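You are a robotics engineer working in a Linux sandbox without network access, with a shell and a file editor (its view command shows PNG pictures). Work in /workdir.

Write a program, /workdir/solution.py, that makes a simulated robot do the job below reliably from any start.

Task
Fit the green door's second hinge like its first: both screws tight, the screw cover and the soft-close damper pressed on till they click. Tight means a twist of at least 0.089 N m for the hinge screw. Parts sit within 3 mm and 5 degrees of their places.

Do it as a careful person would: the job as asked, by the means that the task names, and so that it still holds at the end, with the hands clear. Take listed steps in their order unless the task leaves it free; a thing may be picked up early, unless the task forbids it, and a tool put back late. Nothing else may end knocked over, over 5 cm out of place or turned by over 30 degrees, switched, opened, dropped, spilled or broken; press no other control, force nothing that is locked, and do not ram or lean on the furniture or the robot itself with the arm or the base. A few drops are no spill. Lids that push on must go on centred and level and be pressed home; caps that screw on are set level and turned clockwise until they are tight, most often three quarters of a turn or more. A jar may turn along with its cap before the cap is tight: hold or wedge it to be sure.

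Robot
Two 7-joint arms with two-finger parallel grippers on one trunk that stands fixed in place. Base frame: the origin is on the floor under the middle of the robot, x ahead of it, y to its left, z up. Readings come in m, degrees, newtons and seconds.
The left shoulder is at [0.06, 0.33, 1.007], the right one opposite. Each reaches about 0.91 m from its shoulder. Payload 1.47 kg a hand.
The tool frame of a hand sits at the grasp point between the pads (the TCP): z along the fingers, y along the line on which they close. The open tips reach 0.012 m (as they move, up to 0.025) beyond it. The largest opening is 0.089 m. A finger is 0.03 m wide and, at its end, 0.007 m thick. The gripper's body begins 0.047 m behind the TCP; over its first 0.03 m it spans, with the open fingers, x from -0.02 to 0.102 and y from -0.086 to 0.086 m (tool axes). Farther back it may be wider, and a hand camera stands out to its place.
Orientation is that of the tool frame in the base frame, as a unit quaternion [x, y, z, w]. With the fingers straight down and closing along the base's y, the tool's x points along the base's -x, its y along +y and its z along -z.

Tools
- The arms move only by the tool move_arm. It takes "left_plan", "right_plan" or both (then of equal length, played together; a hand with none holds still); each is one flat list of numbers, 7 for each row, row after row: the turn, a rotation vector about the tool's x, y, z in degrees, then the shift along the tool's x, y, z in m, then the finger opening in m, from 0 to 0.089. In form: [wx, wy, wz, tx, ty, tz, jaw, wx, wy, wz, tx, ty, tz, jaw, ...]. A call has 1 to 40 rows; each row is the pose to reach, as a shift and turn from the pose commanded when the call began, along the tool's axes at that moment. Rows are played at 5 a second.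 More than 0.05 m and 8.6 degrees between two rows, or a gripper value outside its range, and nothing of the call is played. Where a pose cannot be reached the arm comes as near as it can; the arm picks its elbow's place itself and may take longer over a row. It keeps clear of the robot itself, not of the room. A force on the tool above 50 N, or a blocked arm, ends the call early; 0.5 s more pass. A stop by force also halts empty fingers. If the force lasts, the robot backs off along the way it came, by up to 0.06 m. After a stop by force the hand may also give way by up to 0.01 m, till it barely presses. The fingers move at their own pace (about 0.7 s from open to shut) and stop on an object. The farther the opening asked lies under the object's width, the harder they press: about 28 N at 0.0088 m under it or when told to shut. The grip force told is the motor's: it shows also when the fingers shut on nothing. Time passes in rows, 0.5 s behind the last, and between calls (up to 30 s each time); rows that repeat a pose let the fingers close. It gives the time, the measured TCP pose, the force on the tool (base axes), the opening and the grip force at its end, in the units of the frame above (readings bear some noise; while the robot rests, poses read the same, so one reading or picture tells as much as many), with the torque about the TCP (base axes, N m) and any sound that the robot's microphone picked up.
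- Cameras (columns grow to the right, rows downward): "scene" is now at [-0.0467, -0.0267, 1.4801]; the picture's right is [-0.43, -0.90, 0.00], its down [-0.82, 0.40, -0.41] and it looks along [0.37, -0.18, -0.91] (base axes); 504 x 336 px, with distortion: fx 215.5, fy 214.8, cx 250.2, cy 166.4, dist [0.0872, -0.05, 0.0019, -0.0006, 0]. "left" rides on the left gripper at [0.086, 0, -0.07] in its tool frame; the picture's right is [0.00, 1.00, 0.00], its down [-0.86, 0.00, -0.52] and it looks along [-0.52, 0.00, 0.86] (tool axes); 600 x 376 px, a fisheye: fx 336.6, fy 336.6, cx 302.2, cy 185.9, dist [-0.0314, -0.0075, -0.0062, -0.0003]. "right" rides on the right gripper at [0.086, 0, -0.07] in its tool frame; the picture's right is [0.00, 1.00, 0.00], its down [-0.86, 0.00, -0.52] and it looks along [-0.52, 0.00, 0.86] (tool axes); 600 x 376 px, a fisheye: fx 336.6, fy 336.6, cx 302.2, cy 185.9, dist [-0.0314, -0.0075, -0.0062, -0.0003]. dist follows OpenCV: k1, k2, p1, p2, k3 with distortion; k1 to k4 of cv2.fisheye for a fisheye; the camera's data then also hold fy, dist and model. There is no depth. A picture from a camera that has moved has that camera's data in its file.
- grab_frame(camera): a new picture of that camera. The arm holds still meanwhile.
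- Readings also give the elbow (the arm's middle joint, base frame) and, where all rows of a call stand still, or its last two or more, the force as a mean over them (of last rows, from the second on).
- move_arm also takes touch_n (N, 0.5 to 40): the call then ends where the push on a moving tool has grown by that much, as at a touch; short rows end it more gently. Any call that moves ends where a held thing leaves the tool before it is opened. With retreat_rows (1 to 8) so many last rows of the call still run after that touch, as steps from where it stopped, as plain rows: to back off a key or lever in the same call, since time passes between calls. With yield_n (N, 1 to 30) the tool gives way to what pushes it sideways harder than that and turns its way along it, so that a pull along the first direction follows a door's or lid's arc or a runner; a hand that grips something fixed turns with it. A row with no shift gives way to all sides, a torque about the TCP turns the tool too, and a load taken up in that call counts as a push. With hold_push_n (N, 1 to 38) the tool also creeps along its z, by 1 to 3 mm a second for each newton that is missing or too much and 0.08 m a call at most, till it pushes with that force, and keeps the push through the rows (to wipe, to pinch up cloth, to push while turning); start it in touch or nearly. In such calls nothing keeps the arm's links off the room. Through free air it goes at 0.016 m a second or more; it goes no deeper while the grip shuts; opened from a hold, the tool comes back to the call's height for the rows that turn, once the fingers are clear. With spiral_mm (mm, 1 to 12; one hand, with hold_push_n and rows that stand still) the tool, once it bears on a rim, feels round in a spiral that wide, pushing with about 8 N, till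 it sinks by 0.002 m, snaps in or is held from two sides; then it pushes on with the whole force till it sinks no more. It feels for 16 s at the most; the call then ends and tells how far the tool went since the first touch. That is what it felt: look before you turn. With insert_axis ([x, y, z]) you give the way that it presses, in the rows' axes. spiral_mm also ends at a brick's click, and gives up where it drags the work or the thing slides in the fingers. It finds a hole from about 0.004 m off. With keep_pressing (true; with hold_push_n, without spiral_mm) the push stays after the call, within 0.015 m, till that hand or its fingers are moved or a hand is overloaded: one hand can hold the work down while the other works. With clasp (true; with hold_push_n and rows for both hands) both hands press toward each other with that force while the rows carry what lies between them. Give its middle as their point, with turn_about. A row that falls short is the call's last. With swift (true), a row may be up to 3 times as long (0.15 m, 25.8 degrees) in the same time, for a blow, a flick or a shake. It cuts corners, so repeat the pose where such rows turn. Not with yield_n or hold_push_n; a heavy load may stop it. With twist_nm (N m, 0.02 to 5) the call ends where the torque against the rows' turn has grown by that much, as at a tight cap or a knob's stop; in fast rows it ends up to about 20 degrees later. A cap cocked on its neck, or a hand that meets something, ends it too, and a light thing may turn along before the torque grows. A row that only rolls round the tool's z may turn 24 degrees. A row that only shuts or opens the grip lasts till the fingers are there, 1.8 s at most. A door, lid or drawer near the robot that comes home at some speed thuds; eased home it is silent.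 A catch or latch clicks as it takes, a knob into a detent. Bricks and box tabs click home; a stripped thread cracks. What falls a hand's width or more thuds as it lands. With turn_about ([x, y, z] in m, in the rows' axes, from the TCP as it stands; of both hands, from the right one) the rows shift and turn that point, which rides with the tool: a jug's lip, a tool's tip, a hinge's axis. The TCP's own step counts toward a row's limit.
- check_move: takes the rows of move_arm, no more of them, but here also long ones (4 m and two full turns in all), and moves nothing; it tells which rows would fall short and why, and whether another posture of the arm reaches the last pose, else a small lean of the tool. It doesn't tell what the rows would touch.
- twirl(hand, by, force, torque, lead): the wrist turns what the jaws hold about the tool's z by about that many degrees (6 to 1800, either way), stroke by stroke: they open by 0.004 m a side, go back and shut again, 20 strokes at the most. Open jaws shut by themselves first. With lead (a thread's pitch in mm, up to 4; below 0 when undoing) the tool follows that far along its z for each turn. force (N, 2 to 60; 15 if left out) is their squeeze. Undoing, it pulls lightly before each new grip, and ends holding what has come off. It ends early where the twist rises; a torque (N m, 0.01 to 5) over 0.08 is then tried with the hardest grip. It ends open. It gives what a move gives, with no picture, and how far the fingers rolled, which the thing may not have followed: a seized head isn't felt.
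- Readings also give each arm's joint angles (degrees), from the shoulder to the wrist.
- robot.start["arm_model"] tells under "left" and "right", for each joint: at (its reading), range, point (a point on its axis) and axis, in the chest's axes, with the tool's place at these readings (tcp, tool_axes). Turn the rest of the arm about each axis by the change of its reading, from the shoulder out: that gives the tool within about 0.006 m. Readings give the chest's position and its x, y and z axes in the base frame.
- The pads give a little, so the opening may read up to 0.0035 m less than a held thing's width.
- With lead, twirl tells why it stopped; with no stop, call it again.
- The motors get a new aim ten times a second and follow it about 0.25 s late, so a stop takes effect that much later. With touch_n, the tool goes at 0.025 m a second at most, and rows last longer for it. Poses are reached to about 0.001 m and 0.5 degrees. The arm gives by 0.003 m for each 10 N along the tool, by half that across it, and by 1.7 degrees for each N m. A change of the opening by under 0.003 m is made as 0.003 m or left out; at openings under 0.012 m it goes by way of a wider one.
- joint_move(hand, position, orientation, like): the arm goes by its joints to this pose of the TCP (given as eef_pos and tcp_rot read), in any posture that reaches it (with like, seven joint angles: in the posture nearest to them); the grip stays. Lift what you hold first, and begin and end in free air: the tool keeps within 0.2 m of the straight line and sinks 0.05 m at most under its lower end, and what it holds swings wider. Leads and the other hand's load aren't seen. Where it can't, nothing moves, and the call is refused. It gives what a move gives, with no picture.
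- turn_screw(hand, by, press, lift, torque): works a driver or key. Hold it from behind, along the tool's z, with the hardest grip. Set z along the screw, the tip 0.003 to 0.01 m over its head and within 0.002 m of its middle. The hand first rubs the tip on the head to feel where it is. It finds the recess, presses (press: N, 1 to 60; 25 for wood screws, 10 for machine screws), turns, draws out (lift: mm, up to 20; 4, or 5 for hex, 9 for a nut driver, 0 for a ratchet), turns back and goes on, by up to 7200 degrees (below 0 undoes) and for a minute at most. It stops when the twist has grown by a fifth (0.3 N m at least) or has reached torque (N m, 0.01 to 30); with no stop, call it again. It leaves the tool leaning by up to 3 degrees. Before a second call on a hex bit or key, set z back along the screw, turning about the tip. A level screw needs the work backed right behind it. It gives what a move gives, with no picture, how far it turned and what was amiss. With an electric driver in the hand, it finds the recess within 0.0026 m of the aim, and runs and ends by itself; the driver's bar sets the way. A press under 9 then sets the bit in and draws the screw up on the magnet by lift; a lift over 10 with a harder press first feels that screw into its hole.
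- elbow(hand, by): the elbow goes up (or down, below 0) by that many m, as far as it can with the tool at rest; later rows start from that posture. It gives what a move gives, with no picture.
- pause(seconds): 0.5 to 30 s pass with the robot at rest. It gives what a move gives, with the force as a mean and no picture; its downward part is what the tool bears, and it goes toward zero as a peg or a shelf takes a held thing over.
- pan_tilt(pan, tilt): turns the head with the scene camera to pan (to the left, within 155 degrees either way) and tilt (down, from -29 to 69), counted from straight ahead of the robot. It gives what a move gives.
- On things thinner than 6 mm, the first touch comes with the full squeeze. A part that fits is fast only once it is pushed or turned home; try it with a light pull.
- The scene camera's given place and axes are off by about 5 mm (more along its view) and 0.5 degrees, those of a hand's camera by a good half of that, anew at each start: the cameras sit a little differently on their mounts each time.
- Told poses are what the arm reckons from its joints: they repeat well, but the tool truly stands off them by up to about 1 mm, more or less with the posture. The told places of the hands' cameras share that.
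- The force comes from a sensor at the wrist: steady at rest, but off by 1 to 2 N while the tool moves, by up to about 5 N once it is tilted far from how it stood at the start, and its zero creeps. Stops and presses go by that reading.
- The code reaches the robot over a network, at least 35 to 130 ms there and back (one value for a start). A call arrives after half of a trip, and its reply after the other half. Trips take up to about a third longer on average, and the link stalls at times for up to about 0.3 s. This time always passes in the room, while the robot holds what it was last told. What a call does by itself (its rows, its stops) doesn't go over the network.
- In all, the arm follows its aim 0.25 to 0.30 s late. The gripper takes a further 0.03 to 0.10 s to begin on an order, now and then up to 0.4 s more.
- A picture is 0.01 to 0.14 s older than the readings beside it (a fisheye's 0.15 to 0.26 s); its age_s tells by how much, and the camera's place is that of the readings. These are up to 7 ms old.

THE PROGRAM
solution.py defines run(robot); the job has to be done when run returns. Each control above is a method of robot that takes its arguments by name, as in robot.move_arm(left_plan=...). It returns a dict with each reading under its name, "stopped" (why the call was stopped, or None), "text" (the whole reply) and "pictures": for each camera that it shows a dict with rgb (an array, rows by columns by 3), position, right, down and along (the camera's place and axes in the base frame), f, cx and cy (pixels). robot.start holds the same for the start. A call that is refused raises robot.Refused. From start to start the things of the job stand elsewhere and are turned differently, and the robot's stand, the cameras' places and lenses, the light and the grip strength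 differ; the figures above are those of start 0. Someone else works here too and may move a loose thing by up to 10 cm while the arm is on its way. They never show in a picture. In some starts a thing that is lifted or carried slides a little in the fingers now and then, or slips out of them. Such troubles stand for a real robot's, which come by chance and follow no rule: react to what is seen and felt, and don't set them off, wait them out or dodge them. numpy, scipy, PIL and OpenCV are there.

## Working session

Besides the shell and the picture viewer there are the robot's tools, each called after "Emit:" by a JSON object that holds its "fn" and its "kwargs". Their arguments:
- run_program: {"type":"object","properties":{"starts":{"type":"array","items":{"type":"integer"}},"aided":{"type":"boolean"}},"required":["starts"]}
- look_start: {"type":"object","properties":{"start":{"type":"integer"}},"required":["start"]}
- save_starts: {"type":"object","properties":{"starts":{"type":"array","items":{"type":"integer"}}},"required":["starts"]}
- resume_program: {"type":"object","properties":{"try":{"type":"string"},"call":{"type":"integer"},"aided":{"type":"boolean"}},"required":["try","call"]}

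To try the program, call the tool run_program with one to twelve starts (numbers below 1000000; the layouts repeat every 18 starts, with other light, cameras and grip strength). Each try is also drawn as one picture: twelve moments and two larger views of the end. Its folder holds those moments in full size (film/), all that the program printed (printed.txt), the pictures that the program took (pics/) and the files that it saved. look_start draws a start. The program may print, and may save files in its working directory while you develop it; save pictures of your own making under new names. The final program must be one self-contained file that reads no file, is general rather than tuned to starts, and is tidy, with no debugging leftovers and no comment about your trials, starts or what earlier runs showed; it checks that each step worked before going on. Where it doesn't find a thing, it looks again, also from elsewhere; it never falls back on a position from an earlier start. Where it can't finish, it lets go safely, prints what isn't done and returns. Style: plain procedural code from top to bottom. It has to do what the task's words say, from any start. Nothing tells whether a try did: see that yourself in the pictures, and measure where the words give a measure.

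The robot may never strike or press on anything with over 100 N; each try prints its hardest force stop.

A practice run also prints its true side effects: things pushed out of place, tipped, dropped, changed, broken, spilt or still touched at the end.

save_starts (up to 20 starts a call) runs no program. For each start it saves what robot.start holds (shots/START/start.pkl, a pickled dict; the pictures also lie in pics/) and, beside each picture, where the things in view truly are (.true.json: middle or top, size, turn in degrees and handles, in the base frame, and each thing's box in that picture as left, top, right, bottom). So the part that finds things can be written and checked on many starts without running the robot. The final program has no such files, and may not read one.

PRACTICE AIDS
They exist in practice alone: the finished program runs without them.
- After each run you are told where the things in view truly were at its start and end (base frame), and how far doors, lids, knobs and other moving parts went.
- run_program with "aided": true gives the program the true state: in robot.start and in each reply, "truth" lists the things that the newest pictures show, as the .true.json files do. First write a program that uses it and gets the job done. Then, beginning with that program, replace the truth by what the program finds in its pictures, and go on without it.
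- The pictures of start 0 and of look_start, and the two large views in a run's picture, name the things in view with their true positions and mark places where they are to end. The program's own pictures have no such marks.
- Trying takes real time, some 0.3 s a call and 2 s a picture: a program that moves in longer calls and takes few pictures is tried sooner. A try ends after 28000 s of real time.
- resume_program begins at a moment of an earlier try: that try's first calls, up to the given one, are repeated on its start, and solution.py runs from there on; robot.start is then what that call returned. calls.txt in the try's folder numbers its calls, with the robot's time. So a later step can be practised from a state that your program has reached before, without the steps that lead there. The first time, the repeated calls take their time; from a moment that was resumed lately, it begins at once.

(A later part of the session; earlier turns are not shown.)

Emit:
{"fn": "run_program", "kwargs": {"starts": [4,6,7,8,9,11,12,13,14,15,16,17], "aided": true}}

```text
start 4: the program ran to its end; ended at 718 s after 320 calls; force stops 0; side effects: none; picture: runs/040_start4/film.png
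truly, at the start (base frame, m): loose cup hinge middle [0.289, -0.24, 0.752], turned 145.0 degrees; hinge screw middle [0.358, -0.037, 0.743], turned 112.0 degrees; hinge screw middle [0.319, -0.027, 0.744], turned -3.0 degrees; hinge screw cover middle [0.231, -0.118, 0.745], turned 104.0 degrees; soft-close damper middle [0.32, 0.157, 0.751], turned 51.0 degrees; electric cross screwdriver middle [0.485, -0.224, 0.899], turned -103.0 degrees; way bar (green end pushed in: it drives in; red: o middle [0.48, -0.223, 0.848], slid to 0.005 (shut -0.005, open 0.005); electric cross screwdriver shaft middle [0.486, -0.224, 0.795], turned to 0.0 degrees (shut 0.0, open 360.0); tool block middle [0.486, -0.224, 0.775], turned -103.0 degrees; handover label middle [0.433, 0.335, 0.8], turned -90.0 degrees; label feeder middle [0.474, 0.335, 0.77], turned -90.0 degrees; hinge leaflet middle [0.709, -0.015, 0.873], turned -90.0 degrees
truly, at the end (base frame, m): loose cup hinge middle [0.388, -0.055, 0.767], turned -90.0 degrees; hinge screw middle [0.424, -0.078, 0.76], turned 164.0 degrees; hinge screw middle [0.424, -0.033, 0.76], turned 133.0 degrees; hinge screw cover middle [0.424, -0.055, 0.769], turned 90.0 degrees; soft-close damper middle [0.38, -0.055, 0.785], turned -90.0 degrees; handover box middle [0.357, 0.61, 0.741], turned -90.0 degrees; handover box right outer wall middle [0.357, 0.497, 0.741], turned to -0.0 degrees (shut 90.0, open 0.0); handover box right back ear middle [0.437, 0.507, 0.741], turned to 0.0 degrees (shut 90.0, open 0.0); handover box back wall middle [0.438, 0.61, 0.741], turned to -0.0 degrees (shut 90.0, open 0.0); handover box right wall top middle [0.357, 0.464, 0.741], turned to -0.0 degrees (shut 90.0, open 0.0); handover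 box right front ear middle [0.278, 0.508, 0.741], turned to -0.0 degrees (shut 90.0, open 0.0); handover box front wall middle [0.276, 0.61, 0.741], turned to 0.0 degrees (shut 90.0, open 0.0); handover box right inner wall middle [0.357, 0.432, 0.741], turned to -0.0 degrees (shut 90.0, open 0.0); handover label middle [0.433, 0.335, 0.8], turned -90.0 degrees; handover box right lid wing middle [0.518, 0.516, 0.741], turned to 0.0 degrees (shut 90.0, open 0.0); handover box lid middle [0.518, 0.61, 0.741], turned to -0.0 degrees (shut 90.0, open 0.0)
truly, parts that move: way bar (green end pushed in: it drives in; red: o slides from -5 (shut) to 5 (open) mm: 5 at the start, 5 to 5 on the way, 5 at the end; electric cross screwdriver shaft turns from 0 (shut) to 360 (open) degrees: 0 at the start, -2950.4 to 0 on the way, -2950.4 at the end; handover box right outer wall turns from 90 (shut) to 0 (open) degrees: -0 at the start, -0 to -0 on the way, -0 at the end; handover box back wall turns from 90 (shut) to 0 (open) degrees: -0 at the start, -0 to -0 on the way, -0 at the end; handover box right back ear turns from 90 (shut) to 0 (open) degrees: 0 at the start, 0 to 0 on the way, 0 at the end; handover box right wall top turns from 90 (shut) to 0 (open) degrees: -0 at the start, -0 to -0 on the way, -0 at the end; handover box front wall turns from 90 (shut) to 0 (open) degrees: 0 at the start, 0 to 0 on the way, 0 at the end; handover box right front ear turns from 90 (shut) to 0 (open) degrees: -0 at the start, -0 to -0 on the way, -0 at the end
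clear the hinge's place: the fingers did not get the second screw
clear the hinge's place: the first screw has slipped in the left hand
clear the hinge's place: the second screw has slipped in the left hand
Done: the hinge is fitted.
== end at call 320 t 718.0

start 6: the program ran to its end; ended at 659 s after 308 calls; force stops 0; side effects: none; picture: runs/040_start6/film.png
truly, at the start (base frame, m): loose cup hinge middle [0.298, 0.009, 0.752], turned 114.0 degrees; hinge screw middle [0.247, -0.176, 0.743], turned 164.0 degrees; hinge screw middle [0.373, -0.15, 0.743], turned 120.0 degrees; hinge screw cover middle [0.331, -0.138, 0.745], turned -79.0 degrees; soft-close damper middle [0.299, 0.165, 0.751], turned 159.0 degrees; electric cross screwdriver middle [0.544, -0.22, 0.899], turned -81.0 degrees; way bar (green end pushed in: it drives in; red: o middle [0.539, -0.221, 0.848], slid to 0.005 (shut -0.005, open 0.005); electric cross screwdriver shaft middle [0.545, -0.22, 0.795], turned to 0.0 degrees (shut 0.0, open 360.0); tool block middle [0.545, -0.22, 0.775], turned -81.0 degrees; handover label middle [0.433, 0.335, 0.8], turned -90.0 degrees; label feeder middle [0.474, 0.335, 0.77], turned -90.0 degrees; hinge leaflet middle [0.705, 0.034, 0.873], turned -91.0 degrees
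truly, at the end (base frame, m): loose cup hinge middle [0.388, -0.055, 0.767], turned -91.0 degrees; hinge screw cover middle [0.424, -0.055, 0.769], turned -90.0 degrees; soft-close damper middle [0.38, -0.055, 0.785], turned -91.0 degrees; handover box middle [0.357, 0.61, 0.741], turned -90.0 degrees; handover box right outer wall middle [0.357, 0.497, 0.741], turned to -0.0 degrees (shut 90.0, open 0.0); handover box back wall middle [0.438, 0.61, 0.741], turned to -0.0 degrees (shut 90.0, open 0.0); handover box right back ear middle [0.437, 0.507, 0.741], turned to 0.0 degrees (shut 90.0, open 0.0); handover box right wall top middle [0.357, 0.464, 0.741], turned to -0.0 degrees (shut 90.0, open 0.0); handover box front wall middle [0.276, 0.61, 0.741], turned to 0.0 degrees (shut 90.0, open 0.0); handover box right front ear middle [0.278, 0.508, 0.741], turned to -0.0 degrees (shut 90.0, open 0.0); handover box right inner wall middle [0.357, 0.432, 0.741], turned to -0.0 degrees (shut 90.0, open 0.0); handover label middle [0.433, 0.335, 0.8], turned -90.0 degrees; handover box right lid wing middle [0.518, 0.516, 0.741], turned to 0.0 degrees (shut 90.0, open 0.0); handover box lid middle [0.518, 0.61, 0.741], turned to -0.0 degrees (shut 90.0, open 0.0); handover box left back ear middle [0.437, 0.712, 0.741], turned to 0.0 degrees (shut 90.0, open 0.0); handover box left outer wall middle [0.357, 0.723, 0.741], turned to -0.0 degrees (shut 90.0, open 0.0)
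truly, parts that move: way bar (green end pushed in: it drives in; red: o slides from -5 (shut) to 5 (open) mm: 5 at the start, 5 to 5 on the way, 5 at the end; electric cross screwdriver shaft turns from 0 (shut) to 360 (open) degrees: 0 at the start, -2855.6 to 0 on the way, -2855.6 at the end; handover box right outer wall turns from 90 (shut) to 0 (open) degrees: -0 at the start, -0 to -0 on the way, -0 at the end; handover box back wall turns from 90 (shut) to 0 (open) degrees: -0 at the start, -0 to -0 on the way, -0 at the end; handover box right back ear turns from 90 (shut) to 0 (open) degrees: 0 at the start, 0 to 0 on the way, 0 at the end; handover box right wall top turns from 90 (shut) to 0 (open) degrees: -0 at the start, -0 to -0 on the way, -0 at the end; handover box front wall turns from 90 (shut) to 0 (open) degrees: 0 at the start, 0 to 0 on the way, 0 at the end; handover box right front ear turns from 90 (shut) to 0 (open) degrees: -0 at the start, -0 to -0 on the way, -0 at the end
start the second screw: the fingers did not get the second screw
Done: the hinge is fitted.
== end at call 308 t 658.8

start 7: the program ran to its end; ended at 491 s after 221 calls; force stops 0; side effects: none; picture: runs/040_start7/film.png
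truly, at the start (base frame, m): loose cup hinge middle [0.347, -0.121, 0.752], turned 171.0 degrees; hinge screw middle [0.293, -0.227, 0.743], turned -138.0 degrees; hinge screw middle [0.235, -0.194, 0.743], turned 170.0 degrees; hinge screw cover middle [0.312, -0.026, 0.745], turned 7.0 degrees; soft-close damper middle [0.306, 0.21, 0.751], turned -168.0 degrees; electric cross screwdriver middle [0.536, -0.245, 0.899], turned -100.0 degrees; way bar (green end pushed in: it drives in; red: o middle [0.531, -0.244, 0.848], slid to 0.005 (shut -0.005, open 0.005); electric cross screwdriver shaft middle [0.537, -0.245, 0.795], turned to 0.0 degrees (shut 0.0, open 360.0); handover label middle [0.433, 0.335, 0.8], turned -90.0 degrees; tool block middle [0.537, -0.245, 0.775], turned -100.0 degrees; label feeder middle [0.474, 0.335, 0.77], turned -90.0 degrees; hinge leaflet middle [0.71, -0.012, 0.873], turned -89.0 degrees; handover box right inner wall middle [0.357, 0.432, 0.741], turned to -0.0 degrees (shut 90.0, open 0.0)
truly, at the end (base frame, m): loose cup hinge middle [0.388, -0.055, 0.767], turned -90.0 degrees; hinge screw cover middle [0.424, -0.055, 0.769], turned -89.0 degrees; soft-close damper middle [0.38, -0.055, 0.785], turned -90.0 degrees; handover box middle [0.357, 0.61, 0.741], turned -90.0 degrees; handover box right outer wall middle [0.357, 0.497, 0.741], turned to -0.0 degrees (shut 90.0, open 0.0); handover box back wall middle [0.438, 0.61, 0.741], turned to -0.0 degrees (shut 90.0, open 0.0); handover box right back ear middle [0.437, 0.507, 0.741], turned to 0.0 degrees (shut 90.0, open 0.0); handover box right wall top middle [0.357, 0.464, 0.741], turned to -0.0 degrees (shut 90.0, open 0.0); handover box front wall middle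 [0.276, 0.61, 0.741], turned to 0.0 degrees (shut 90.0, open 0.0); handover box right front ear middle [0.278, 0.508, 0.741], turned to -0.0 degrees (shut 90.0, open 0.0); handover box right inner wall middle [0.357, 0.432, 0.741], turned to -0.0 degrees (shut 90.0, open 0.0); handover label middle [0.433, 0.335, 0.8], turned -90.0 degrees; handover box right lid wing middle [0.518, 0.516, 0.741], turned to 0.0 degrees (shut 90.0, open 0.0); handover box lid middle [0.518, 0.61, 0.741], turned to -0.0 degrees (shut 90.0, open 0.0); handover box left back ear middle [0.437, 0.712, 0.741], turned to 0.0 degrees (shut 90.0, open 0.0); handover box left outer wall middle [0.357, 0.723, 0.741], turned to -0.0 degrees (shut 90.0, open 0.0)
truly, parts that move: way bar (green end pushed in: it drives in; red: o slides from -5 (shut) to 5 (open) mm: 5 at the start, 5 to 5 on the way, 5 at the end; electric cross screwdriver shaft turns from 0 (shut) to 360 (open) degrees: 0 at the start, -2834.8 to 0 on the way, -2834.6 at the end; handover box right inner wall turns from 90 (shut) to 0 (open) degrees: -0 at the start, -0 to -0 on the way, -0 at the end; handover box right outer wall turns from 90 (shut) to 0 (open) degrees: -0 at the start, -0 to -0 on the way, -0 at the end; handover box right back ear turns from 90 (shut) to 0 (open) degrees: 0 at the start, 0 to 0 on the way, 0 at the end; handover box back wall turns from 90 (shut) to 0 (open) degrees: -0 at the start, -0 to -0 on the way, -0 at the end; handover box right wall top turns from 90 (shut) to 0 (open) degrees: -0 at the start, -0 to -0 on the way, -0 at the end; handover box right front ear turns from 90 (shut) to 0 (open) degrees: -0 at the start, -0 to -0 on the way, -0 at the end
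Done: the hinge is fitted.
== end at call 221 t 491.3

start 8: the program ran to its end; ended at 564 s after 262 calls; force stops 0; side effects: none; picture: runs/040_start8/film.png
truly, at the start (base frame, m): loose cup hinge middle [0.314, -0.354, 0.752], turned 172.0 degrees; hinge screw middle [0.33, -0.124, 0.743], turned 151.0 degrees; hinge screw middle [0.355, -0.052, 0.743], turned -152.0 degrees; hinge screw cover middle [0.392, -0.206, 0.745], turned -37.0 degrees; soft-close damper middle [0.361, 0.066, 0.751], turned -172.0 degrees; electric cross screwdriver middle [0.495, -0.331, 0.899], turned -113.0 degrees; way bar (green end pushed in: it drives in; red: o middle [0.49, -0.33, 0.848], slid to 0.005 (shut -0.005, open 0.005); electric cross screwdriver shaft middle [0.495, -0.332, 0.795], turned to 0.0 degrees (shut 0.0, open 360.0); tool block middle [0.496, -0.332, 0.775], turned -113.0 degrees; handover label middle [0.483, 0.235, 0.8], turned -90.0 degrees; label feeder middle [0.524, 0.235, 0.77], turned -90.0 degrees; handover box right inner wall middle [0.407, 0.332, 0.741], turned to -0.0 degrees (shut 90.0, open 0.0)
truly, at the end (base frame, m): loose cup hinge middle [0.438, -0.155, 0.767], turned -90.0 degrees; hinge screw cover middle [0.474, -0.155, 0.769], turned 90.0 degrees; soft-close damper middle [0.43, -0.155, 0.785], turned -90.0 degrees; electric cross screwdriver middle [0.498, -0.33, 0.899], turned -113.0 degrees; handover box middle [0.407, 0.51, 0.741], turned -90.0 degrees; handover box left outer wall middle [0.407, 0.623, 0.741], turned to -0.0 degrees (shut 90.0, open 0.0); handover box front wall middle [0.326, 0.51, 0.741], turned to 0.0 degrees (shut 90.0, open 0.0); handover box left front ear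 middle [0.328, 0.612, 0.741], turned to -0.0 degrees (shut 90.0, open 0.0); handover box left wall top middle [0.407, 0.656, 0.741], turned to -0.0 degrees (shut 90.0, open 0.0); way bar (green end pushed in: it drives in; red: o middle [0.492, -0.329, 0.849], slid to 0.005 (shut -0.005, open 0.005); handover box left back ear middle [0.487, 0.612, 0.741], turned to 0.0 degrees (shut 90.0, open 0.0); handover box back wall middle [0.488, 0.51, 0.741], turned to -0.0 degrees (shut 90.0, open 0.0); handover box left inner wall middle [0.407, 0.688, 0.741], turned to -0.0 degrees (shut 90.0, open 0.0); handover box right front ear middle [0.328, 0.408, 0.741], turned to -0.0 degrees (shut 90.0, open 0.0); handover box right outer wall middle [0.407, 0.397, 0.741], turned to -0.0 degrees (shut 90.0, open 0.0); handover box right back ear middle [0.487, 0.407, 0.741], turned to 0.0 degrees (shut 90.0, open 0.0)
truly, parts that move: way bar (green end pushed in: it drives in; red: o slides from -5 (shut) to 5 (open) mm: 5 at the start, 5 to 5 on the way, 5 at the end; electric cross screwdriver shaft turns from 0 (shut) to 360 (open) degrees: 0 at the start, -2904 to 0 on the way, -2901.8 at the end; handover box right inner wall turns from 90 (shut) to 0 (open) degrees: -0 at the start, -0 to -0 on the way, -0 at the end; handover box left outer wall turns from 90 (shut) to 0 (open) degrees: -0 at the start, -0 to -0 on the way, -0 at the end; handover box front wall turns from 90 (shut) to 0 (open) degrees: 0 at the start, 0 to 0 on the way, 0 at the end; handover box left front ear turns from 90 (shut) to 0 (open) degrees: -0 at the start, -0 to -0 on the way, -0 at the end; handover box left wall top turns from 90 (shut) to 0 (open) degrees: -0 at the start, -0 to -0 on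 the way, -0 at the end; handover box left back ear turns from 90 (shut) to 0 (open) degrees: 0 at the start, 0 to 0 on the way, 0 at the end
Done: the hinge is fitted.
== end at call 262 t 564.2

start 9: the program ran to its end; ended at 953 s after 489 calls; force stops 0; side effects: none; picture: runs/040_start9/film.png
truly, at the start (base frame, m): loose cup hinge middle [0.359, -0.069, 0.752], turned -92.0 degrees; hinge screw middle [0.381, 0.021, 0.743], turned 129.0 degrees; hinge screw middle [0.403, -0.179, 0.743], turned -163.0 degrees; hinge screw cover middle [0.42, 0.225, 0.745], turned 74.0 degrees; soft-close damper middle [0.348, -0.263, 0.751], turned -39.0 degrees; electric cross screwdriver middle [0.493, -0.276, 0.899], turned -91.0 degrees; way bar (green end pushed in: it drives in; red: o middle [0.488, -0.276, 0.848], slid to 0.005 (shut -0.005, open 0.005); handover label middle [0.483, 0.285, 0.8], turned -90.0 degrees; label feeder middle [0.524, 0.285, 0.77], turned -90.0 degrees; electric cross screwdriver shaft middle [0.494, -0.276, 0.795], turned to 0.0 degrees (shut 0.0, open 360.0); tool block middle [0.494, -0.276, 0.775], turned -91.0 degrees; handover box right inner wall middle [0.407, 0.382, 0.741], turned to -0.0 degrees (shut 90.0, open 0.0); handover box right wall top middle [0.407, 0.414, 0.741], turned to -0.0 degrees (shut 90.0, open 0.0); hinge leaflet middle [0.759, -0.065, 0.873], turned -90.0 degrees; handover box right outer wall middle [0.407, 0.447, 0.741], turned to -0.0 degrees (shut 90.0, open 0.0); handover box right back ear middle [0.487, 0.457, 0.741], turned to 0.0 degrees (shut 90.0, open 0.0)
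truly, at the end (base frame, m): loose cup hinge middle [0.437, -0.105, 0.766], turned -90.0 degrees; hinge screw middle [0.373, 0.003, 0.748], turned 5.0 degrees; hinge screw middle [0.474, -0.128, 0.767], turned 77.0 degrees; hinge screw cover middle [0.42, 0.225, 0.745], turned 74.0 degrees; soft-close damper middle [0.348, -0.263, 0.751], turned -39.0 degrees; handover box middle [0.407, 0.56, 0.741], turned -90.0 degrees; handover box front wall middle [0.326, 0.56, 0.741], turned to 0.0 degrees (shut 90.0, open 0.0); handover box back wall middle [0.488, 0.56, 0.741], turned to -0.0 degrees (shut 90.0, open 0.0); handover box left front ear middle [0.328, 0.662, 0.741], turned to -0.0 degrees (shut 90.0, open 0.0); handover box right front ear middle [0.328, 0.458, 0.741], turned to -0.0 degrees (shut 90.0, open 0.0); handover box left outer wall middle [0.407, 0.673, 0.741], turned to -0.0 degrees (shut 90.0, open 0.0); handover box right outer wall middle [0.407, 0.447, 0.741], turned to -0.0 degrees (shut 90.0, open 0.0); electric cross screwdriver middle [0.493, -0.276, 0.899], turned -91.0 degrees; handover box left back ear middle [0.487, 0.662, 0.741], turned to 0.0 degrees (shut 90.0, open 0.0); handover box right back ear middle [0.487, 0.457, 0.741], turned to 0.0 degrees (shut 90.0, open 0.0); handover box left wall top middle [0.407, 0.706, 0.741], turned to -0.0 degrees (shut 90.0, open 0.0)
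truly, parts that move: way bar (green end pushed in: it drives in; red: o slides from -5 (shut) to 5 (open) mm: 5 at the start, 5 to 5 on the way, 5 at the end; electric cross screwdriver shaft turns from 0 (shut) to 360 (open) degrees: 0 at the start, 0 to 0 on the way, 0 at the end; handover box right inner wall turns from 90 (shut) to 0 (open) degrees: -0 at the start, -0 to -0 on the way, -0 at the end; handover box right wall top turns from 90 (shut) to 0 (open) degrees: -0 at the start, -0 to -0 on the way, -0 at the end; handover box right outer wall turns from 90 (shut) to 0 (open) degrees: -0 at the start, -0 to -0 on the way, -0 at the end; handover box right back ear turns from 90 (shut) to 0 (open) degrees: 0 at the start, 0 to 0 on the way, 0 at the end; handover box front wall turns from 90 (shut) to 0 (open) degrees: 0 at the start, 0 to 0 on the way, 0 at the end; handover box back wall turns from 90 (shut) to 0 (open) degrees: -0 at the start, -0 to -0 on the way, -0 at the end
start the first screw: the first screw has slipped in the left hand
start the first screw: the first screw has slipped in the left hand
start the first screw: the first screw has slipped in the left hand
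start the first screw: the first screw has slipped in the right hand
start the first screw: the first screw has slipped in the left hand
start the second screw: the fingers did not get the second screw
start the second screw: the fingers did not get the second screw
start the second screw: the fingers did not get the second screw
start the second screw: the fingers did not get the second screw
start the second screw: the fingers did not get the second screw
start the second screw: the fingers did not get the second screw
start the second screw: the fingers did not get the second screw
start the second screw: the fingers did not get the second screw
Not done: start the second screw; tighten the first screw; tighten the second screw; put the driver back; press the cover on; press the damper on; look the hinge over
== end at call 489 t 952.5

start 11: the program ran to its end; ended at 620 s after 279 calls; force stops 0; side effects: none; picture: runs/040_start11/film.png
truly, at the start (base frame, m): loose cup hinge middle [0.265, -0.125, 0.756], turned 18.0 degrees; hinge screw middle [0.279, -0.227, 0.743], turned 165.0 degrees; hinge screw middle [0.298, -0.28, 0.743], turned -120.0 degrees; hinge screw cover middle [0.328, -0.01, 0.745], turned 94.0 degrees; soft-close damper middle [0.37, 0.239, 0.751], turned 0.0 degrees; electric cross screwdriver middle [0.483, -0.252, 0.899], turned -82.0 degrees; way bar (green end pushed in: it drives in; red: o middle [0.479, -0.253, 0.848], slid to 0.005 (shut -0.005, open 0.005); electric cross screwdriver shaft middle [0.484, -0.252, 0.795], turned to 0.0 degrees (shut 0.0, open 360.0); tool block middle [0.484, -0.252, 0.775], turned -82.0 degrees; handover label middle [0.433, 0.335, 0.8], turned -90.0 degrees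; hinge leaflet middle [0.705, -0.005, 0.873], turned -91.0 degrees; label feeder middle [0.474, 0.335, 0.77], turned -90.0 degrees
truly, at the end (base frame, m): loose cup hinge middle [0.388, -0.055, 0.767], turned -90.0 degrees; hinge screw middle [0.38, -0.053, 0.743], turned 162.0 degrees; hinge screw middle [0.299, -0.262, 0.748], turned -120.0 degrees; hinge screw cover middle [0.325, 0.015, 0.745], turned 180.0 degrees; soft-close damper middle [0.37, 0.239, 0.751], turned 0.0 degrees; handover box middle [0.357, 0.61, 0.741], turned -90.0 degrees; handover box right outer wall middle [0.357, 0.497, 0.741], turned to -0.0 degrees (shut 90.0, open 0.0); handover box back wall middle [0.438, 0.61, 0.741], turned to -0.0 degrees (shut 90.0, open 0.0); handover box right back ear middle [0.437, 0.507, 0.741], turned to 0.0 degrees (shut 90.0, open 0.0); handover box right wall top middle [0.357, 0.464, 0.741], turned to -0.0 degrees (shut 90.0, open 0.0); handover box front wall middle [0.276, 0.61, 0.741], turned to 0.0 degrees (shut 90.0, open 0.0); handover box right front ear middle [0.278, 0.508, 0.741], turned to -0.0 degrees (shut 90.0, open 0.0); handover box right inner wall middle [0.357, 0.432, 0.741], turned to -0.0 degrees (shut 90.0, open 0.0); handover label middle [0.433, 0.335, 0.8], turned -90.0 degrees; handover box right lid wing middle [0.518, 0.516, 0.741], turned to 0.0 degrees (shut 90.0, open 0.0); handover box lid middle [0.518, 0.61, 0.741], turned to -0.0 degrees (shut 90.0, open 0.0)
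truly, parts that move: way bar (green end pushed in: it drives in; red: o slides from -5 (shut) to 5 (open) mm: 5 at the start, 5 to 5 on the way, 5 at the end; electric cross screwdriver shaft turns from 0 (shut) to 360 (open) degrees: 0 at the start, 0 to 0 on the way, 0 at the end; handover box right outer wall turns from 90 (shut) to 0 (open) degrees: -0 at the start, -0 to -0 on the way, -0 at the end; handover box back wall turns from 90 (shut) to 0 (open) degrees: -0 at the start, -0 to -0 on the way, -0 at the end; handover box right back ear turns from 90 (shut) to 0 (open) degrees: 0 at the start, 0 to 0 on the way, 0 at the end; handover box right wall top turns from 90 (shut) to 0 (open) degrees: -0 at the start, -0 to -0 on the way, -0 at the end; handover box front wall turns from 90 (shut) to 0 (open) degrees: 0 at the start, 0 to 0 on the way, 0 at the end; handover box right front ear turns from 90 (shut) to 0 (open) degrees: -0 at the start, -0 to -0 on the way, -0 at the end
start the first screw: the first screw has slipped in the left hand
start the first screw: the first screw has slipped in the left hand
start the first screw: the first screw has slipped in the left hand
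start the first screw: the fingers did not get the first screw
start the first screw: there is no room to take the first screw
start the first screw: there is no room to take the first screw
start the first screw: there is no room to take the first screw
start the first screw: the fingers did not get the first screw
Not done: start the first screw; start the second screw; tighten the first screw; tighten the second screw; put the driver back; press the cover on; press the damper on; look the hinge over
== end at call 279 t 620.5

start 12: the program ran to its end; ended at 690 s after 363 calls; force stops 0; side effects: none; picture: runs/040_start12/film.png
truly, at the start (base frame, m): loose cup hinge middle [0.317, -0.281, 0.756], turned 100.0 degrees; hinge screw middle [0.33, -0.068, 0.743], turned 113.0 degrees; hinge screw middle [0.369, -0.203, 0.743], turned 156.0 degrees; hinge screw cover middle [0.255, -0.164, 0.745], turned 67.0 degrees; soft-close damper middle [0.284, 0.05, 0.751], turned 87.0 degrees; electric cross screwdriver middle [0.508, -0.296, 0.899], turned -60.0 degrees; way bar (green end pushed in: it drives in; red: o middle [0.504, -0.298, 0.848], slid to 0.005 (shut -0.005, open 0.005); electric cross screwdriver shaft middle [0.509, -0.295, 0.795], turned to 0.0 degrees (shut 0.0, open 360.0); handover label middle [0.433, 0.285, 0.8], turned -90.0 degrees; tool block middle [0.509, -0.295, 0.775], turned -60.0 degrees; label feeder middle [0.474, 0.285, 0.77], turned -90.0 degrees; hinge leaflet middle [0.706, -0.095, 0.873], turned -92.0 degrees; handover box right inner wall middle [0.357, 0.382, 0.741], turned to -0.0 degrees (shut 90.0, open 0.0)
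truly, at the end (base frame, m): loose cup hinge middle [0.387, -0.105, 0.766], turned -90.0 degrees; hinge screw middle [0.424, -0.128, 0.767], turned 142.0 degrees; hinge screw middle [0.357, -0.178, 0.748], turned -136.0 degrees; hinge screw cover middle [0.255, -0.164, 0.745], turned 67.0 degrees; soft-close damper middle [0.284, 0.05, 0.751], turned 87.0 degrees; handover box middle [0.357, 0.56, 0.741], turned -90.0 degrees; handover box back wall middle [0.438, 0.56, 0.741], turned to -0.0 degrees (shut 90.0, open 0.0); handover box front wall middle [0.276, 0.56, 0.741], turned to 0.0 degrees (shut 90.0, open 0.0); electric cross screwdriver middle [0.508, -0.296, 0.899], turned -60.0 degrees; handover box left outer wall middle [0.357, 0.673, 0.741], turned to -0.0 degrees (shut 90.0, open 0.0); handover box right outer wall middle [0.357, 0.447, 0.741], turned to -0.0 degrees (shut 90.0, open 0.0); handover box left back ear middle [0.437, 0.662, 0.741], turned to 0.0 degrees (shut 90.0, open 0.0); handover box right back ear middle [0.437, 0.457, 0.741], turned to 0.0 degrees (shut 90.0, open 0.0); handover box lid middle [0.518, 0.56, 0.741], turned to -0.0 degrees (shut 90.0, open 0.0); handover box left front ear middle [0.278, 0.662, 0.741], turned to -0.0 degrees (shut 90.0, open 0.0); handover box right front ear middle [0.278, 0.458, 0.741], turned to -0.0 degrees (shut 90.0, open 0.0)
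truly, parts that move: way bar (green end pushed in: it drives in; red: o slides from -5 (shut) to 5 (open) mm: 5 at the start, 5 to 5 on the way, 5 at the end; electric cross screwdriver shaft turns from 0 (shut) to 360 (open) degrees: 0 at the start, 0 to 0 on the way, 0 at the end; handover box right inner wall turns from 90 (shut) to 0 (open) degrees: -0 at the start, -0 to -0 on the way, -0 at the end; handover box back wall turns from 90 (shut) to 0 (open) degrees: -0 at the start, -0 to -0 on the way, -0 at the end; handover box front wall turns from 90 (shut) to 0 (open) degrees: 0 at the start, 0 to 0 on the way, 0 at the end; handover box right outer wall turns from 90 (shut) to 0 (open) degrees: -0 at the start, -0 to -0 on the way, -0 at the end; handover box left outer wall turns from 90 (shut) to 0 (open) degrees: -0 at the start, -0 to -0 on the way, -0 at the end; handover box right back ear turns from 90 (shut) to 0 (open) degrees: 0 at the start, 0 to 0 on the way, 0 at the end
start the second screw: the second screw has slipped in the left hand
start the second screw: the second screw has slipped in the left hand
start the second screw: the fingers did not get the second screw
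start the second screw: the fingers did not get the second screw
start the second screw: the fingers did not get the second screw
start the second screw: the fingers did not get the second screw
start the second screw: the fingers did not get the second screw
start the second screw: the fingers did not get the second screw
Not done: start the second screw; tighten the first screw; tighten the second screw; put the driver back; press the cover on; press the damper on; look the hinge over
== end at call 363 t 690.4

start 13: the program ran to its end; ended at 508 s after 225 calls; force stops 0; side effects: none; picture: runs/040_start13/film.png
truly, at the start (base frame, m): loose cup hinge middle [0.389, -0.151, 0.762], turned -99.0 degrees; hinge screw middle [0.296, -0.244, 0.743], turned 85.0 degrees; hinge screw middle [0.335, 0.098, 0.743], turned -130.0 degrees; hinge screw cover middle [0.355, -0.259, 0.745], turned -155.0 degrees; soft-close damper middle [0.274, 0.131, 0.751], turned -146.0 degrees; electric cross screwdriver middle [0.495, -0.189, 0.899], turned -86.0 degrees; way bar (green end pushed in: it drives in; red: o middle [0.491, -0.189, 0.848], slid to 0.005 (shut -0.005, open 0.005); electric cross screwdriver shaft middle [0.496, -0.189, 0.795], turned to 0.0 degrees (shut 0.0, open 360.0); tool block middle [0.496, -0.189, 0.775], turned -86.0 degrees; handover label middle [0.433, 0.385, 0.8], turned -90.0 degrees; hinge leaflet middle [0.707, 0.022, 0.873], turned -92.0 degrees; label feeder middle [0.474, 0.385, 0.77], turned -90.0 degrees
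truly, at the end (base frame, m): loose cup hinge middle [0.388, -0.005, 0.767], turned -90.0 degrees; hinge screw cover middle [0.424, -0.005, 0.769], turned -90.0 degrees; soft-close damper middle [0.38, -0.005, 0.785], turned -90.0 degrees; handover label middle [0.433, 0.385, 0.8], turned -90.0 degrees; handover box right outer wall middle [0.357, 0.547, 0.741], turned to -0.0 degrees (shut 90.0, open 0.0); handover box right wall top middle [0.357, 0.514, 0.741], turned to -0.0 degrees (shut 90.0, open 0.0); handover box right back ear middle [0.437, 0.557, 0.741], turned to 0.0 degrees (shut 90.0, open 0.0); handover box right inner wall middle [0.357, 0.482, 0.741], turned to -0.0 degrees (shut 90.0, open 0.0); handover box right front ear middle [0.278, 0.558, 0.741], turned to -0.0 degrees (shut 90.0, open 0.0); handover box middle [0.357, 0.66, 0.741], turned -90.0 degrees; handover box back wall middle [0.438, 0.66, 0.741], turned to -0.0 degrees (shut 90.0, open 0.0); handover box right lid wing middle [0.518, 0.566, 0.741], turned to 0.0 degrees (shut 90.0, open 0.0); handover box front wall middle [0.276, 0.66, 0.741], turned to 0.0 degrees (shut 90.0, open 0.0); label feeder middle [0.474, 0.385, 0.77], turned -90.0 degrees; handover box lid middle [0.518, 0.66, 0.741], turned to -0.0 degrees (shut 90.0, open 0.0); handover box left back ear middle [0.437, 0.762, 0.741], turned to 0.0 degrees (shut 90.0, open 0.0)
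truly, parts that move: way bar (green end pushed in: it drives in; red: o slides from -5 (shut) to 5 (open) mm: 5 at the start, 5 to 5 on the way, 5 at the end; electric cross screwdriver shaft turns from 0 (shut) to 360 (open) degrees: 0 at the start, -2820.7 to 0 on the way, -2818.9 at the end; handover box right outer wall turns from 90 (shut) to 0 (open) degrees: -0 at the start, -0 to -0 on the way, -0 at the end; handover box right wall top turns from 90 (shut) to 0 (open) degrees: -0 at the start, -0 to -0 on the way, -0 at the end; handover box right back ear turns from 90 (shut) to 0 (open) degrees: 0 at the start, 0 to 0 on the way, 0 at the end; handover box right inner wall turns from 90 (shut) to 0 (open) degrees: -0 at the start, -0 to -0 on the way, -0 at the end; handover box right front ear turns from 90 (shut) to 0 (open) degrees: -0 at the start, -0 to -0 on the way, -0 at the end; handover box back wall turns from 90 (shut) to 0 (open) degrees: -0 at the start, -0 to -0 on the way, -0 at the end
Done: the hinge is fitted.
== end at call 225 t 507.6

start 14: the program ran to its end; ended at 526 s after 249 calls; force stops 0; side effects: none; picture: runs/040_start14/film.png
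truly, at the start (base frame, m): loose cup hinge middle [0.302, 0.0, 0.752], turned 156.0 degrees; hinge screw middle [0.375, 0.023, 0.743], turned 171.0 degrees; hinge screw middle [0.376, -0.172, 0.743], turned -154.0 degrees; hinge screw cover middle [0.278, -0.231, 0.745], turned 95.0 degrees; soft-close damper middle [0.323, 0.211, 0.751], turned -163.0 degrees; electric cross screwdriver middle [0.486, -0.247, 0.899], turned -105.0 degrees; way bar (green end pushed in: it drives in; red: o middle [0.482, -0.246, 0.848], slid to 0.005 (shut -0.005, open 0.005); electric cross screwdriver shaft middle [0.487, -0.247, 0.795], turned to 0.0 degrees (shut 0.0, open 360.0); tool block middle [0.487, -0.247, 0.775], turned -105.0 degrees; handover label middle [0.433, 0.335, 0.8], turned -90.0 degrees; label feeder middle [0.474, 0.335, 0.77], turned -90.0 degrees; hinge leaflet middle [0.709, -0.015, 0.873], turned -90.0 degrees
truly, at the end (base frame, m): loose cup hinge middle [0.388, -0.055, 0.767], turned -90.0 degrees; hinge screw cover middle [0.424, -0.055, 0.769], turned 90.0 degrees; soft-close damper middle [0.38, -0.055, 0.785], turned -90.0 degrees; handover box middle [0.357, 0.61, 0.741], turned -90.0 degrees; handover box right outer wall middle [0.357, 0.497, 0.741], turned to -0.0 degrees (shut 90.0, open 0.0); handover box right back ear middle [0.437, 0.507, 0.741], turned to 0.0 degrees (shut 90.0, open 0.0); handover box back wall middle [0.438, 0.61, 0.741], turned to -0.0 degrees (shut 90.0, open 0.0); handover box right wall top middle [0.357, 0.464, 0.741], turned to -0.0 degrees (shut 90.0, open 0.0); handover box right front ear middle [0.278, 0.508, 0.741], turned to -0.0 degrees (shut 90.0, open 0.0); handover box front wall middle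 [0.276, 0.61, 0.741], turned to 0.0 degrees (shut 90.0, open 0.0); handover box right inner wall middle [0.357, 0.432, 0.741], turned to -0.0 degrees (shut 90.0, open 0.0); handover label middle [0.433, 0.335, 0.8], turned -90.0 degrees; handover box right lid wing middle [0.518, 0.516, 0.741], turned to 0.0 degrees (shut 90.0, open 0.0); handover box lid middle [0.518, 0.61, 0.741], turned to -0.0 degrees (shut 90.0, open 0.0); handover box left back ear middle [0.437, 0.712, 0.741], turned to 0.0 degrees (shut 90.0, open 0.0); handover box left outer wall middle [0.357, 0.723, 0.741], turned to -0.0 degrees (shut 90.0, open 0.0)
truly, parts that move: way bar (green end pushed in: it drives in; red: o slides from -5 (shut) to 5 (open) mm: 5 at the start, 5 to 5 on the way, 5 at the end; electric cross screwdriver shaft turns from 0 (shut) to 360 (open) degrees: 0 at the start, -2843.5 to 0 on the way, -2841.2 at the end; handover box right outer wall turns from 90 (shut) to 0 (open) degrees: -0 at the start, -0 to -0 on the way, -0 at the end; handover box right back ear turns from 90 (shut) to 0 (open) degrees: 0 at the start, 0 to 0 on the way, 0 at the end; handover box back wall turns from 90 (shut) to 0 (open) degrees: -0 at the start, -0 to -0 on the way, -0 at the end; handover box right wall top turns from 90 (shut) to 0 (open) degrees: -0 at the start, -0 to -0 on the way, -0 at the end; handover box right front ear turns from 90 (shut) to 0 (open) degrees: -0 at the start, -0 to -0 on the way, -0 at the end; handover box front wall turns from 90 (shut) to 0 (open) degrees: 0 at the start, 0 to 0 on the way, 0 at the end
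Done: the hinge is fitted.
== end at call 249 t 526.2

start 15: the program ran to its end; ended at 629 s after 298 calls; force stops 1, the hardest at 50 N; side effects: none; picture: runs/040_start15/film.png
truly, at the start (base frame, m): loose cup hinge middle [0.35, -0.334, 0.752], turned -39.0 degrees; hinge screw middle [0.358, 0.038, 0.743], turned -139.0 degrees; hinge screw middle [0.323, -0.016, 0.743], turned -167.0 degrees; hinge screw cover middle [0.316, -0.097, 0.745], turned 167.0 degrees; soft-close damper middle [0.359, 0.124, 0.751], turned 74.0 degrees; electric cross screwdriver middle [0.557, -0.28, 0.899], turned -88.0 degrees; handover label middle [0.483, 0.285, 0.8], turned -90.0 degrees; way bar (green end pushed in: it drives in; red: o middle [0.552, -0.28, 0.848], slid to 0.005 (shut -0.005, open 0.005); label feeder middle [0.524, 0.285, 0.77], turned -90.0 degrees; electric cross screwdriver shaft middle [0.557, -0.28, 0.795], turned to 0.0 degrees (shut 0.0, open 360.0); tool block middle [0.558, -0.28, 0.775], turned -88.0 degrees; handover box right inner wall middle [0.407, 0.382, 0.741], turned to -0.0 degrees (shut 90.0, open 0.0); handover box right wall top middle [0.407, 0.414, 0.741], turned to -0.0 degrees (shut 90.0, open 0.0); handover box right outer wall middle [0.407, 0.447, 0.741], turned to -0.0 degrees (shut 90.0, open 0.0); handover box right back ear middle [0.487, 0.457, 0.741], turned to 0.0 degrees (shut 90.0, open 0.0); handover box right front ear middle [0.328, 0.458, 0.741], turned to -0.0 degrees (shut 90.0, open 0.0)
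truly, at the end (base frame, m): loose cup hinge middle [0.438, -0.105, 0.767], turned -90.0 degrees; hinge screw middle [0.474, -0.128, 0.76], turned 146.0 degrees; hinge screw middle [0.474, -0.083, 0.76], turned 14.0 degrees; hinge screw cover middle [0.474, -0.105, 0.769], turned 90.0 degrees; soft-close damper middle [0.43, -0.105, 0.785], turned -90.0 degrees; handover box middle [0.407, 0.56, 0.741], turned -90.0 degrees; handover box front wall middle [0.326, 0.56, 0.741], turned to 0.0 degrees (shut 90.0, open 0.0); handover box back wall middle [0.488, 0.56, 0.741], turned to -0.0 degrees (shut 90.0, open 0.0); handover box left front ear middle [0.328, 0.662, 0.741], turned to -0.0 degrees (shut 90.0, open 0.0); handover box right front ear middle [0.328, 0.458, 0.741], turned to -0.0 degrees (shut 90.0, open 0.0); handover box left outer wall middle [0.407, 0.673, 0.741], turned to -0.0 degrees (shut 90.0, open 0.0); handover box right outer wall middle [0.407, 0.447, 0.741], turned to -0.0 degrees (shut 90.0, open 0.0); handover box left wall top middle [0.407, 0.706, 0.741], turned to -0.0 degrees (shut 90.0, open 0.0); handover box left back ear middle [0.487, 0.662, 0.741], turned to 0.0 degrees (shut 90.0, open 0.0); handover box right back ear middle [0.487, 0.457, 0.741], turned to 0.0 degrees (shut 90.0, open 0.0); handover box right wall top middle [0.407, 0.414, 0.741], turned to -0.0 degrees (shut 90.0, open 0.0)
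truly, parts that move: way bar (green end pushed in: it drives in; red: o slides from -5 (shut) to 5 (open) mm: 5 at the start, 5 to 5 on the way, 5 at the end; electric cross screwdriver shaft turns from 0 (shut) to 360 (open) degrees: 0 at the start, -2872.7 to 0 on the way, -2870.6 at the end; handover box right inner wall turns from 90 (shut) to 0 (open) degrees: -0 at the start, -0 to -0 on the way, -0 at the end; handover box right wall top turns from 90 (shut) to 0 (open) degrees: -0 at the start, -0 to -0 on the way, -0 at the end; handover box right outer wall turns from 90 (shut) to 0 (open) degrees: -0 at the start, -0 to -0 on the way, -0 at the end; handover box right back ear turns from 90 (shut) to 0 (open) degrees: 0 at the start, 0 to 0 on the way, 0 at the end; handover box right front ear turns from 90 (shut) to 0 (open) degrees: -0 at the start, -0 to -0 on the way, -0 at the end; handover box front wall turns from 90 (shut) to 0 (open) degrees: 0 at the start, 0 to 0 on the way, 0 at the end
start the second screw: the fingers did not get the second screw
Done: the hinge is fitted.
== end at call 298 t 629.1

start 16: the program ran to its end; ended at 595 s after 265 calls; force stops 1, the hardest at 50 N; side effects: none; picture: runs/040_start16/film.png
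truly, at the start (base frame, m): loose cup hinge middle [0.392, -0.088, 0.765], turned 63.0 degrees; hinge screw middle [0.355, 0.029, 0.743], turned -139.0 degrees; hinge screw middle [0.429, -0.226, 0.743], turned -136.0 degrees; hinge screw cover middle [0.333, -0.173, 0.745], turned -161.0 degrees; soft-close damper middle [0.286, 0.044, 0.751], turned -36.0 degrees; electric cross screwdriver middle [0.517, -0.231, 0.899], turned -83.0 degrees; way bar (green end pushed in: it drives in; red: o middle [0.513, -0.232, 0.848], slid to 0.005 (shut -0.005, open 0.005); electric cross screwdriver shaft middle [0.518, -0.231, 0.795], turned to 0.0 degrees (shut 0.0, open 360.0); tool block middle [0.518, -0.231, 0.775], turned -83.0 degrees; handover label middle [0.433, 0.335, 0.8], turned -90.0 degrees; label feeder middle [0.474, 0.335, 0.77], turned -90.0 degrees; hinge leaflet middle [0.708, -0.01, 0.873], turned -89.0 degrees; handover box right inner wall middle [0.357, 0.432, 0.741], turned to -0.0 degrees (shut 90.0, open 0.0); handover box right wall top middle [0.357, 0.464, 0.741], turned to -0.0 degrees (shut 90.0, open 0.0)
truly, at the end (base frame, m): loose cup hinge middle [0.388, -0.055, 0.767], turned -90.0 degrees; hinge screw middle [0.424, -0.078, 0.76], turned 163.0 degrees; hinge screw middle [0.424, -0.033, 0.76], turned 136.0 degrees; hinge screw cover middle [0.424, -0.055, 0.769], turned 90.0 degrees; soft-close damper middle [0.38, -0.055, 0.785], turned -91.0 degrees; handover box middle [0.357, 0.61, 0.741], turned -90.0 degrees; handover box right outer wall middle [0.357, 0.497, 0.741], turned to -0.0 degrees (shut 90.0, open 0.0); handover box back wall middle [0.438, 0.61, 0.741], turned to -0.0 degrees (shut 90.0, open 0.0); handover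 box right back ear middle [0.437, 0.507, 0.741], turned to 0.0 degrees (shut 90.0, open 0.0); handover box right wall top middle [0.357, 0.464, 0.741], turned to -0.0 degrees (shut 90.0, open 0.0); handover box front wall middle [0.276, 0.61, 0.741], turned to 0.0 degrees (shut 90.0, open 0.0); handover box right front ear middle [0.278, 0.508, 0.741], turned to -0.0 degrees (shut 90.0, open 0.0); handover box right inner wall middle [0.357, 0.432, 0.741], turned to -0.0 degrees (shut 90.0, open 0.0); handover label middle [0.433, 0.335, 0.8], turned -90.0 degrees; handover box right lid wing middle [0.518, 0.516, 0.741], turned to 0.0 degrees (shut 90.0, open 0.0); handover box lid middle [0.518, 0.61, 0.741], turned to -0.0 degrees (shut 90.0, open 0.0)
truly, parts that move: way bar (green end pushed in: it drives in; red: o slides from -5 (shut) to 5 (open) mm: 5 at the start, 5 to 5 on the way, 5 at the end; electric cross screwdriver shaft turns from 0 (shut) to 360 (open) degrees: 0 at the start, -2930.9 to 0 on the way, -2928.9 at the end; handover box right inner wall turns from 90 (shut) to 0 (open) degrees: -0 at the start, -0 to -0 on the way, -0 at the end; handover box right wall top turns from 90 (shut) to 0 (open) degrees: -0 at the start, -0 to -0 on the way, -0 at the end; handover box right outer wall turns from 90 (shut) to 0 (open) degrees: -0 at the start, -0 to -0 on the way, -0 at the end; handover box back wall turns from 90 (shut) to 0 (open) degrees: -0 at the start, -0 to -0 on the way, -0 at the end; handover box right back ear turns from 90 (shut) to 0 (open) degrees: 0 at the start, 0 to 0 on the way, 0 at the end; handover box front wall turns from 90 (shut) to 0 (open) degrees: 0 at the start, 0 to 0 on the way, 0 at the end
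start the first screw: the fingers did not get the first screw
Done: the hinge is fitted.
== end at call 265 t 594.8

start 17: the program ran to its end; ended at 576 s after 271 calls; force stops 0; side effects: none; picture: runs/040_start17/film.png
truly, at the start (base frame, m): loose cup hinge middle [0.335, -0.288, 0.752], turned -78.0 degrees; hinge screw middle [0.334, 0.047, 0.744], turned -174.0 degrees; hinge screw middle [0.285, 0.099, 0.743], turned 59.0 degrees; hinge screw cover middle [0.366, 0.159, 0.745], turned -83.0 degrees; soft-close damper middle [0.3, -0.03, 0.751], turned -73.0 degrees; electric cross screwdriver middle [0.478, -0.219, 0.899], turned -121.0 degrees; handover label middle [0.433, 0.335, 0.8], turned -90.0 degrees; way bar (green end pushed in: it drives in; red: o middle [0.474, -0.216, 0.848], slid to 0.005 (shut -0.005, open 0.005); label feeder middle [0.474, 0.335, 0.77], turned -90.0 degrees; electric cross screwdriver shaft middle [0.479, -0.219, 0.795], turned to 0.0 degrees (shut 0.0, open 360.0); tool block middle [0.479, -0.219, 0.775], turned -121.0 degrees; handover box right inner wall middle [0.357, 0.432, 0.741], turned to -0.0 degrees (shut 90.0, open 0.0); handover box right wall top middle [0.357, 0.464, 0.741], turned to -0.0 degrees (shut 90.0, open 0.0); handover box right back ear middle [0.437, 0.507, 0.741], turned to 0.0 degrees (shut 90.0, open 0.0); handover box right lid wing middle [0.518, 0.516, 0.741], turned to 0.0 degrees (shut 90.0, open 0.0); handover box right outer wall middle [0.357, 0.497, 0.741], turned to -0.0 degrees (shut 90.0, open 0.0)
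truly, at the end (base frame, m): loose cup hinge middle [0.388, -0.055, 0.767], turned -90.0 degrees; hinge screw middle [0.424, -0.078, 0.76], turned 156.0 degrees; hinge screw middle [0.424, -0.033, 0.76], turned 121.0 degrees; hinge screw cover middle [0.423, -0.055, 0.77], turned 91.0 degrees; soft-close damper middle [0.38, -0.055, 0.785], turned -90.0 degrees; handover box middle [0.357, 0.61, 0.741], turned -90.0 degrees; handover box right outer wall middle [0.357, 0.497, 0.741], turned to -0.0 degrees (shut 90.0, open 0.0); handover box back wall middle [0.438, 0.61, 0.741], turned to -0.0 degrees (shut 90.0, open 0.0); handover box right back ear middle [0.437, 0.507, 0.741], turned to 0.0 degrees (shut 90.0, open 0.0); handover box right wall top middle [0.357, 0.464, 0.741], turned to -0.0 degrees (shut 90.0, open 0.0); handover box front wall middle [0.276, 0.61, 0.741], turned to 0.0 degrees (shut 90.0, open 0.0); handover box right front ear middle [0.278, 0.508, 0.741], turned to -0.0 degrees (shut 90.0, open 0.0); handover box right inner wall middle [0.357, 0.432, 0.741], turned to -0.0 degrees (shut 90.0, open 0.0); handover label middle [0.433, 0.335, 0.8], turned -90.0 degrees; handover box right lid wing middle [0.518, 0.516, 0.741], turned to 0.0 degrees (shut 90.0, open 0.0); handover box lid middle [0.518, 0.61, 0.741], turned to -0.0 degrees (shut 90.0, open 0.0)
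truly, parts that move: way bar (green end pushed in: it drives in; red: o slides from -5 (shut) to 5 (open) mm: 5 at the start, 5 to 5 on the way, 5 at the end; electric cross screwdriver shaft turns from 0 (shut) to 360 (open) degrees: 0 at the start, -2766.5 to 0 on the way, -2764.4 at the end; handover box right inner wall turns from 90 (shut) to 0 (open) degrees: -0 at the start, -0 to -0 on the way, -0 at the end; handover box right wall top turns from 90 (shut) to 0 (open) degrees: -0 at the start, -0 to -0 on the way, -0 at the end; handover box right back ear turns from 90 (shut) to 0 (open) degrees: 0 at the start, 0 to 0 on the way, 0 at the end; handover box right lid wing turns from 90 (shut) to 0 (open) degrees: 0 at the start, 0 to 0 on the way, 0 at the end; handover box right outer wall turns from 90 (shut) to 0 (open) degrees: -0 at the start, -0 to -0 on the way, -0 at the end; handover box back wall turns from 90 (shut) to 0 (open) degrees: -0 at the start, -0 to -0 on the way, -0 at the end
Done: the hinge is fitted.
== end at call 271 t 575.9
```

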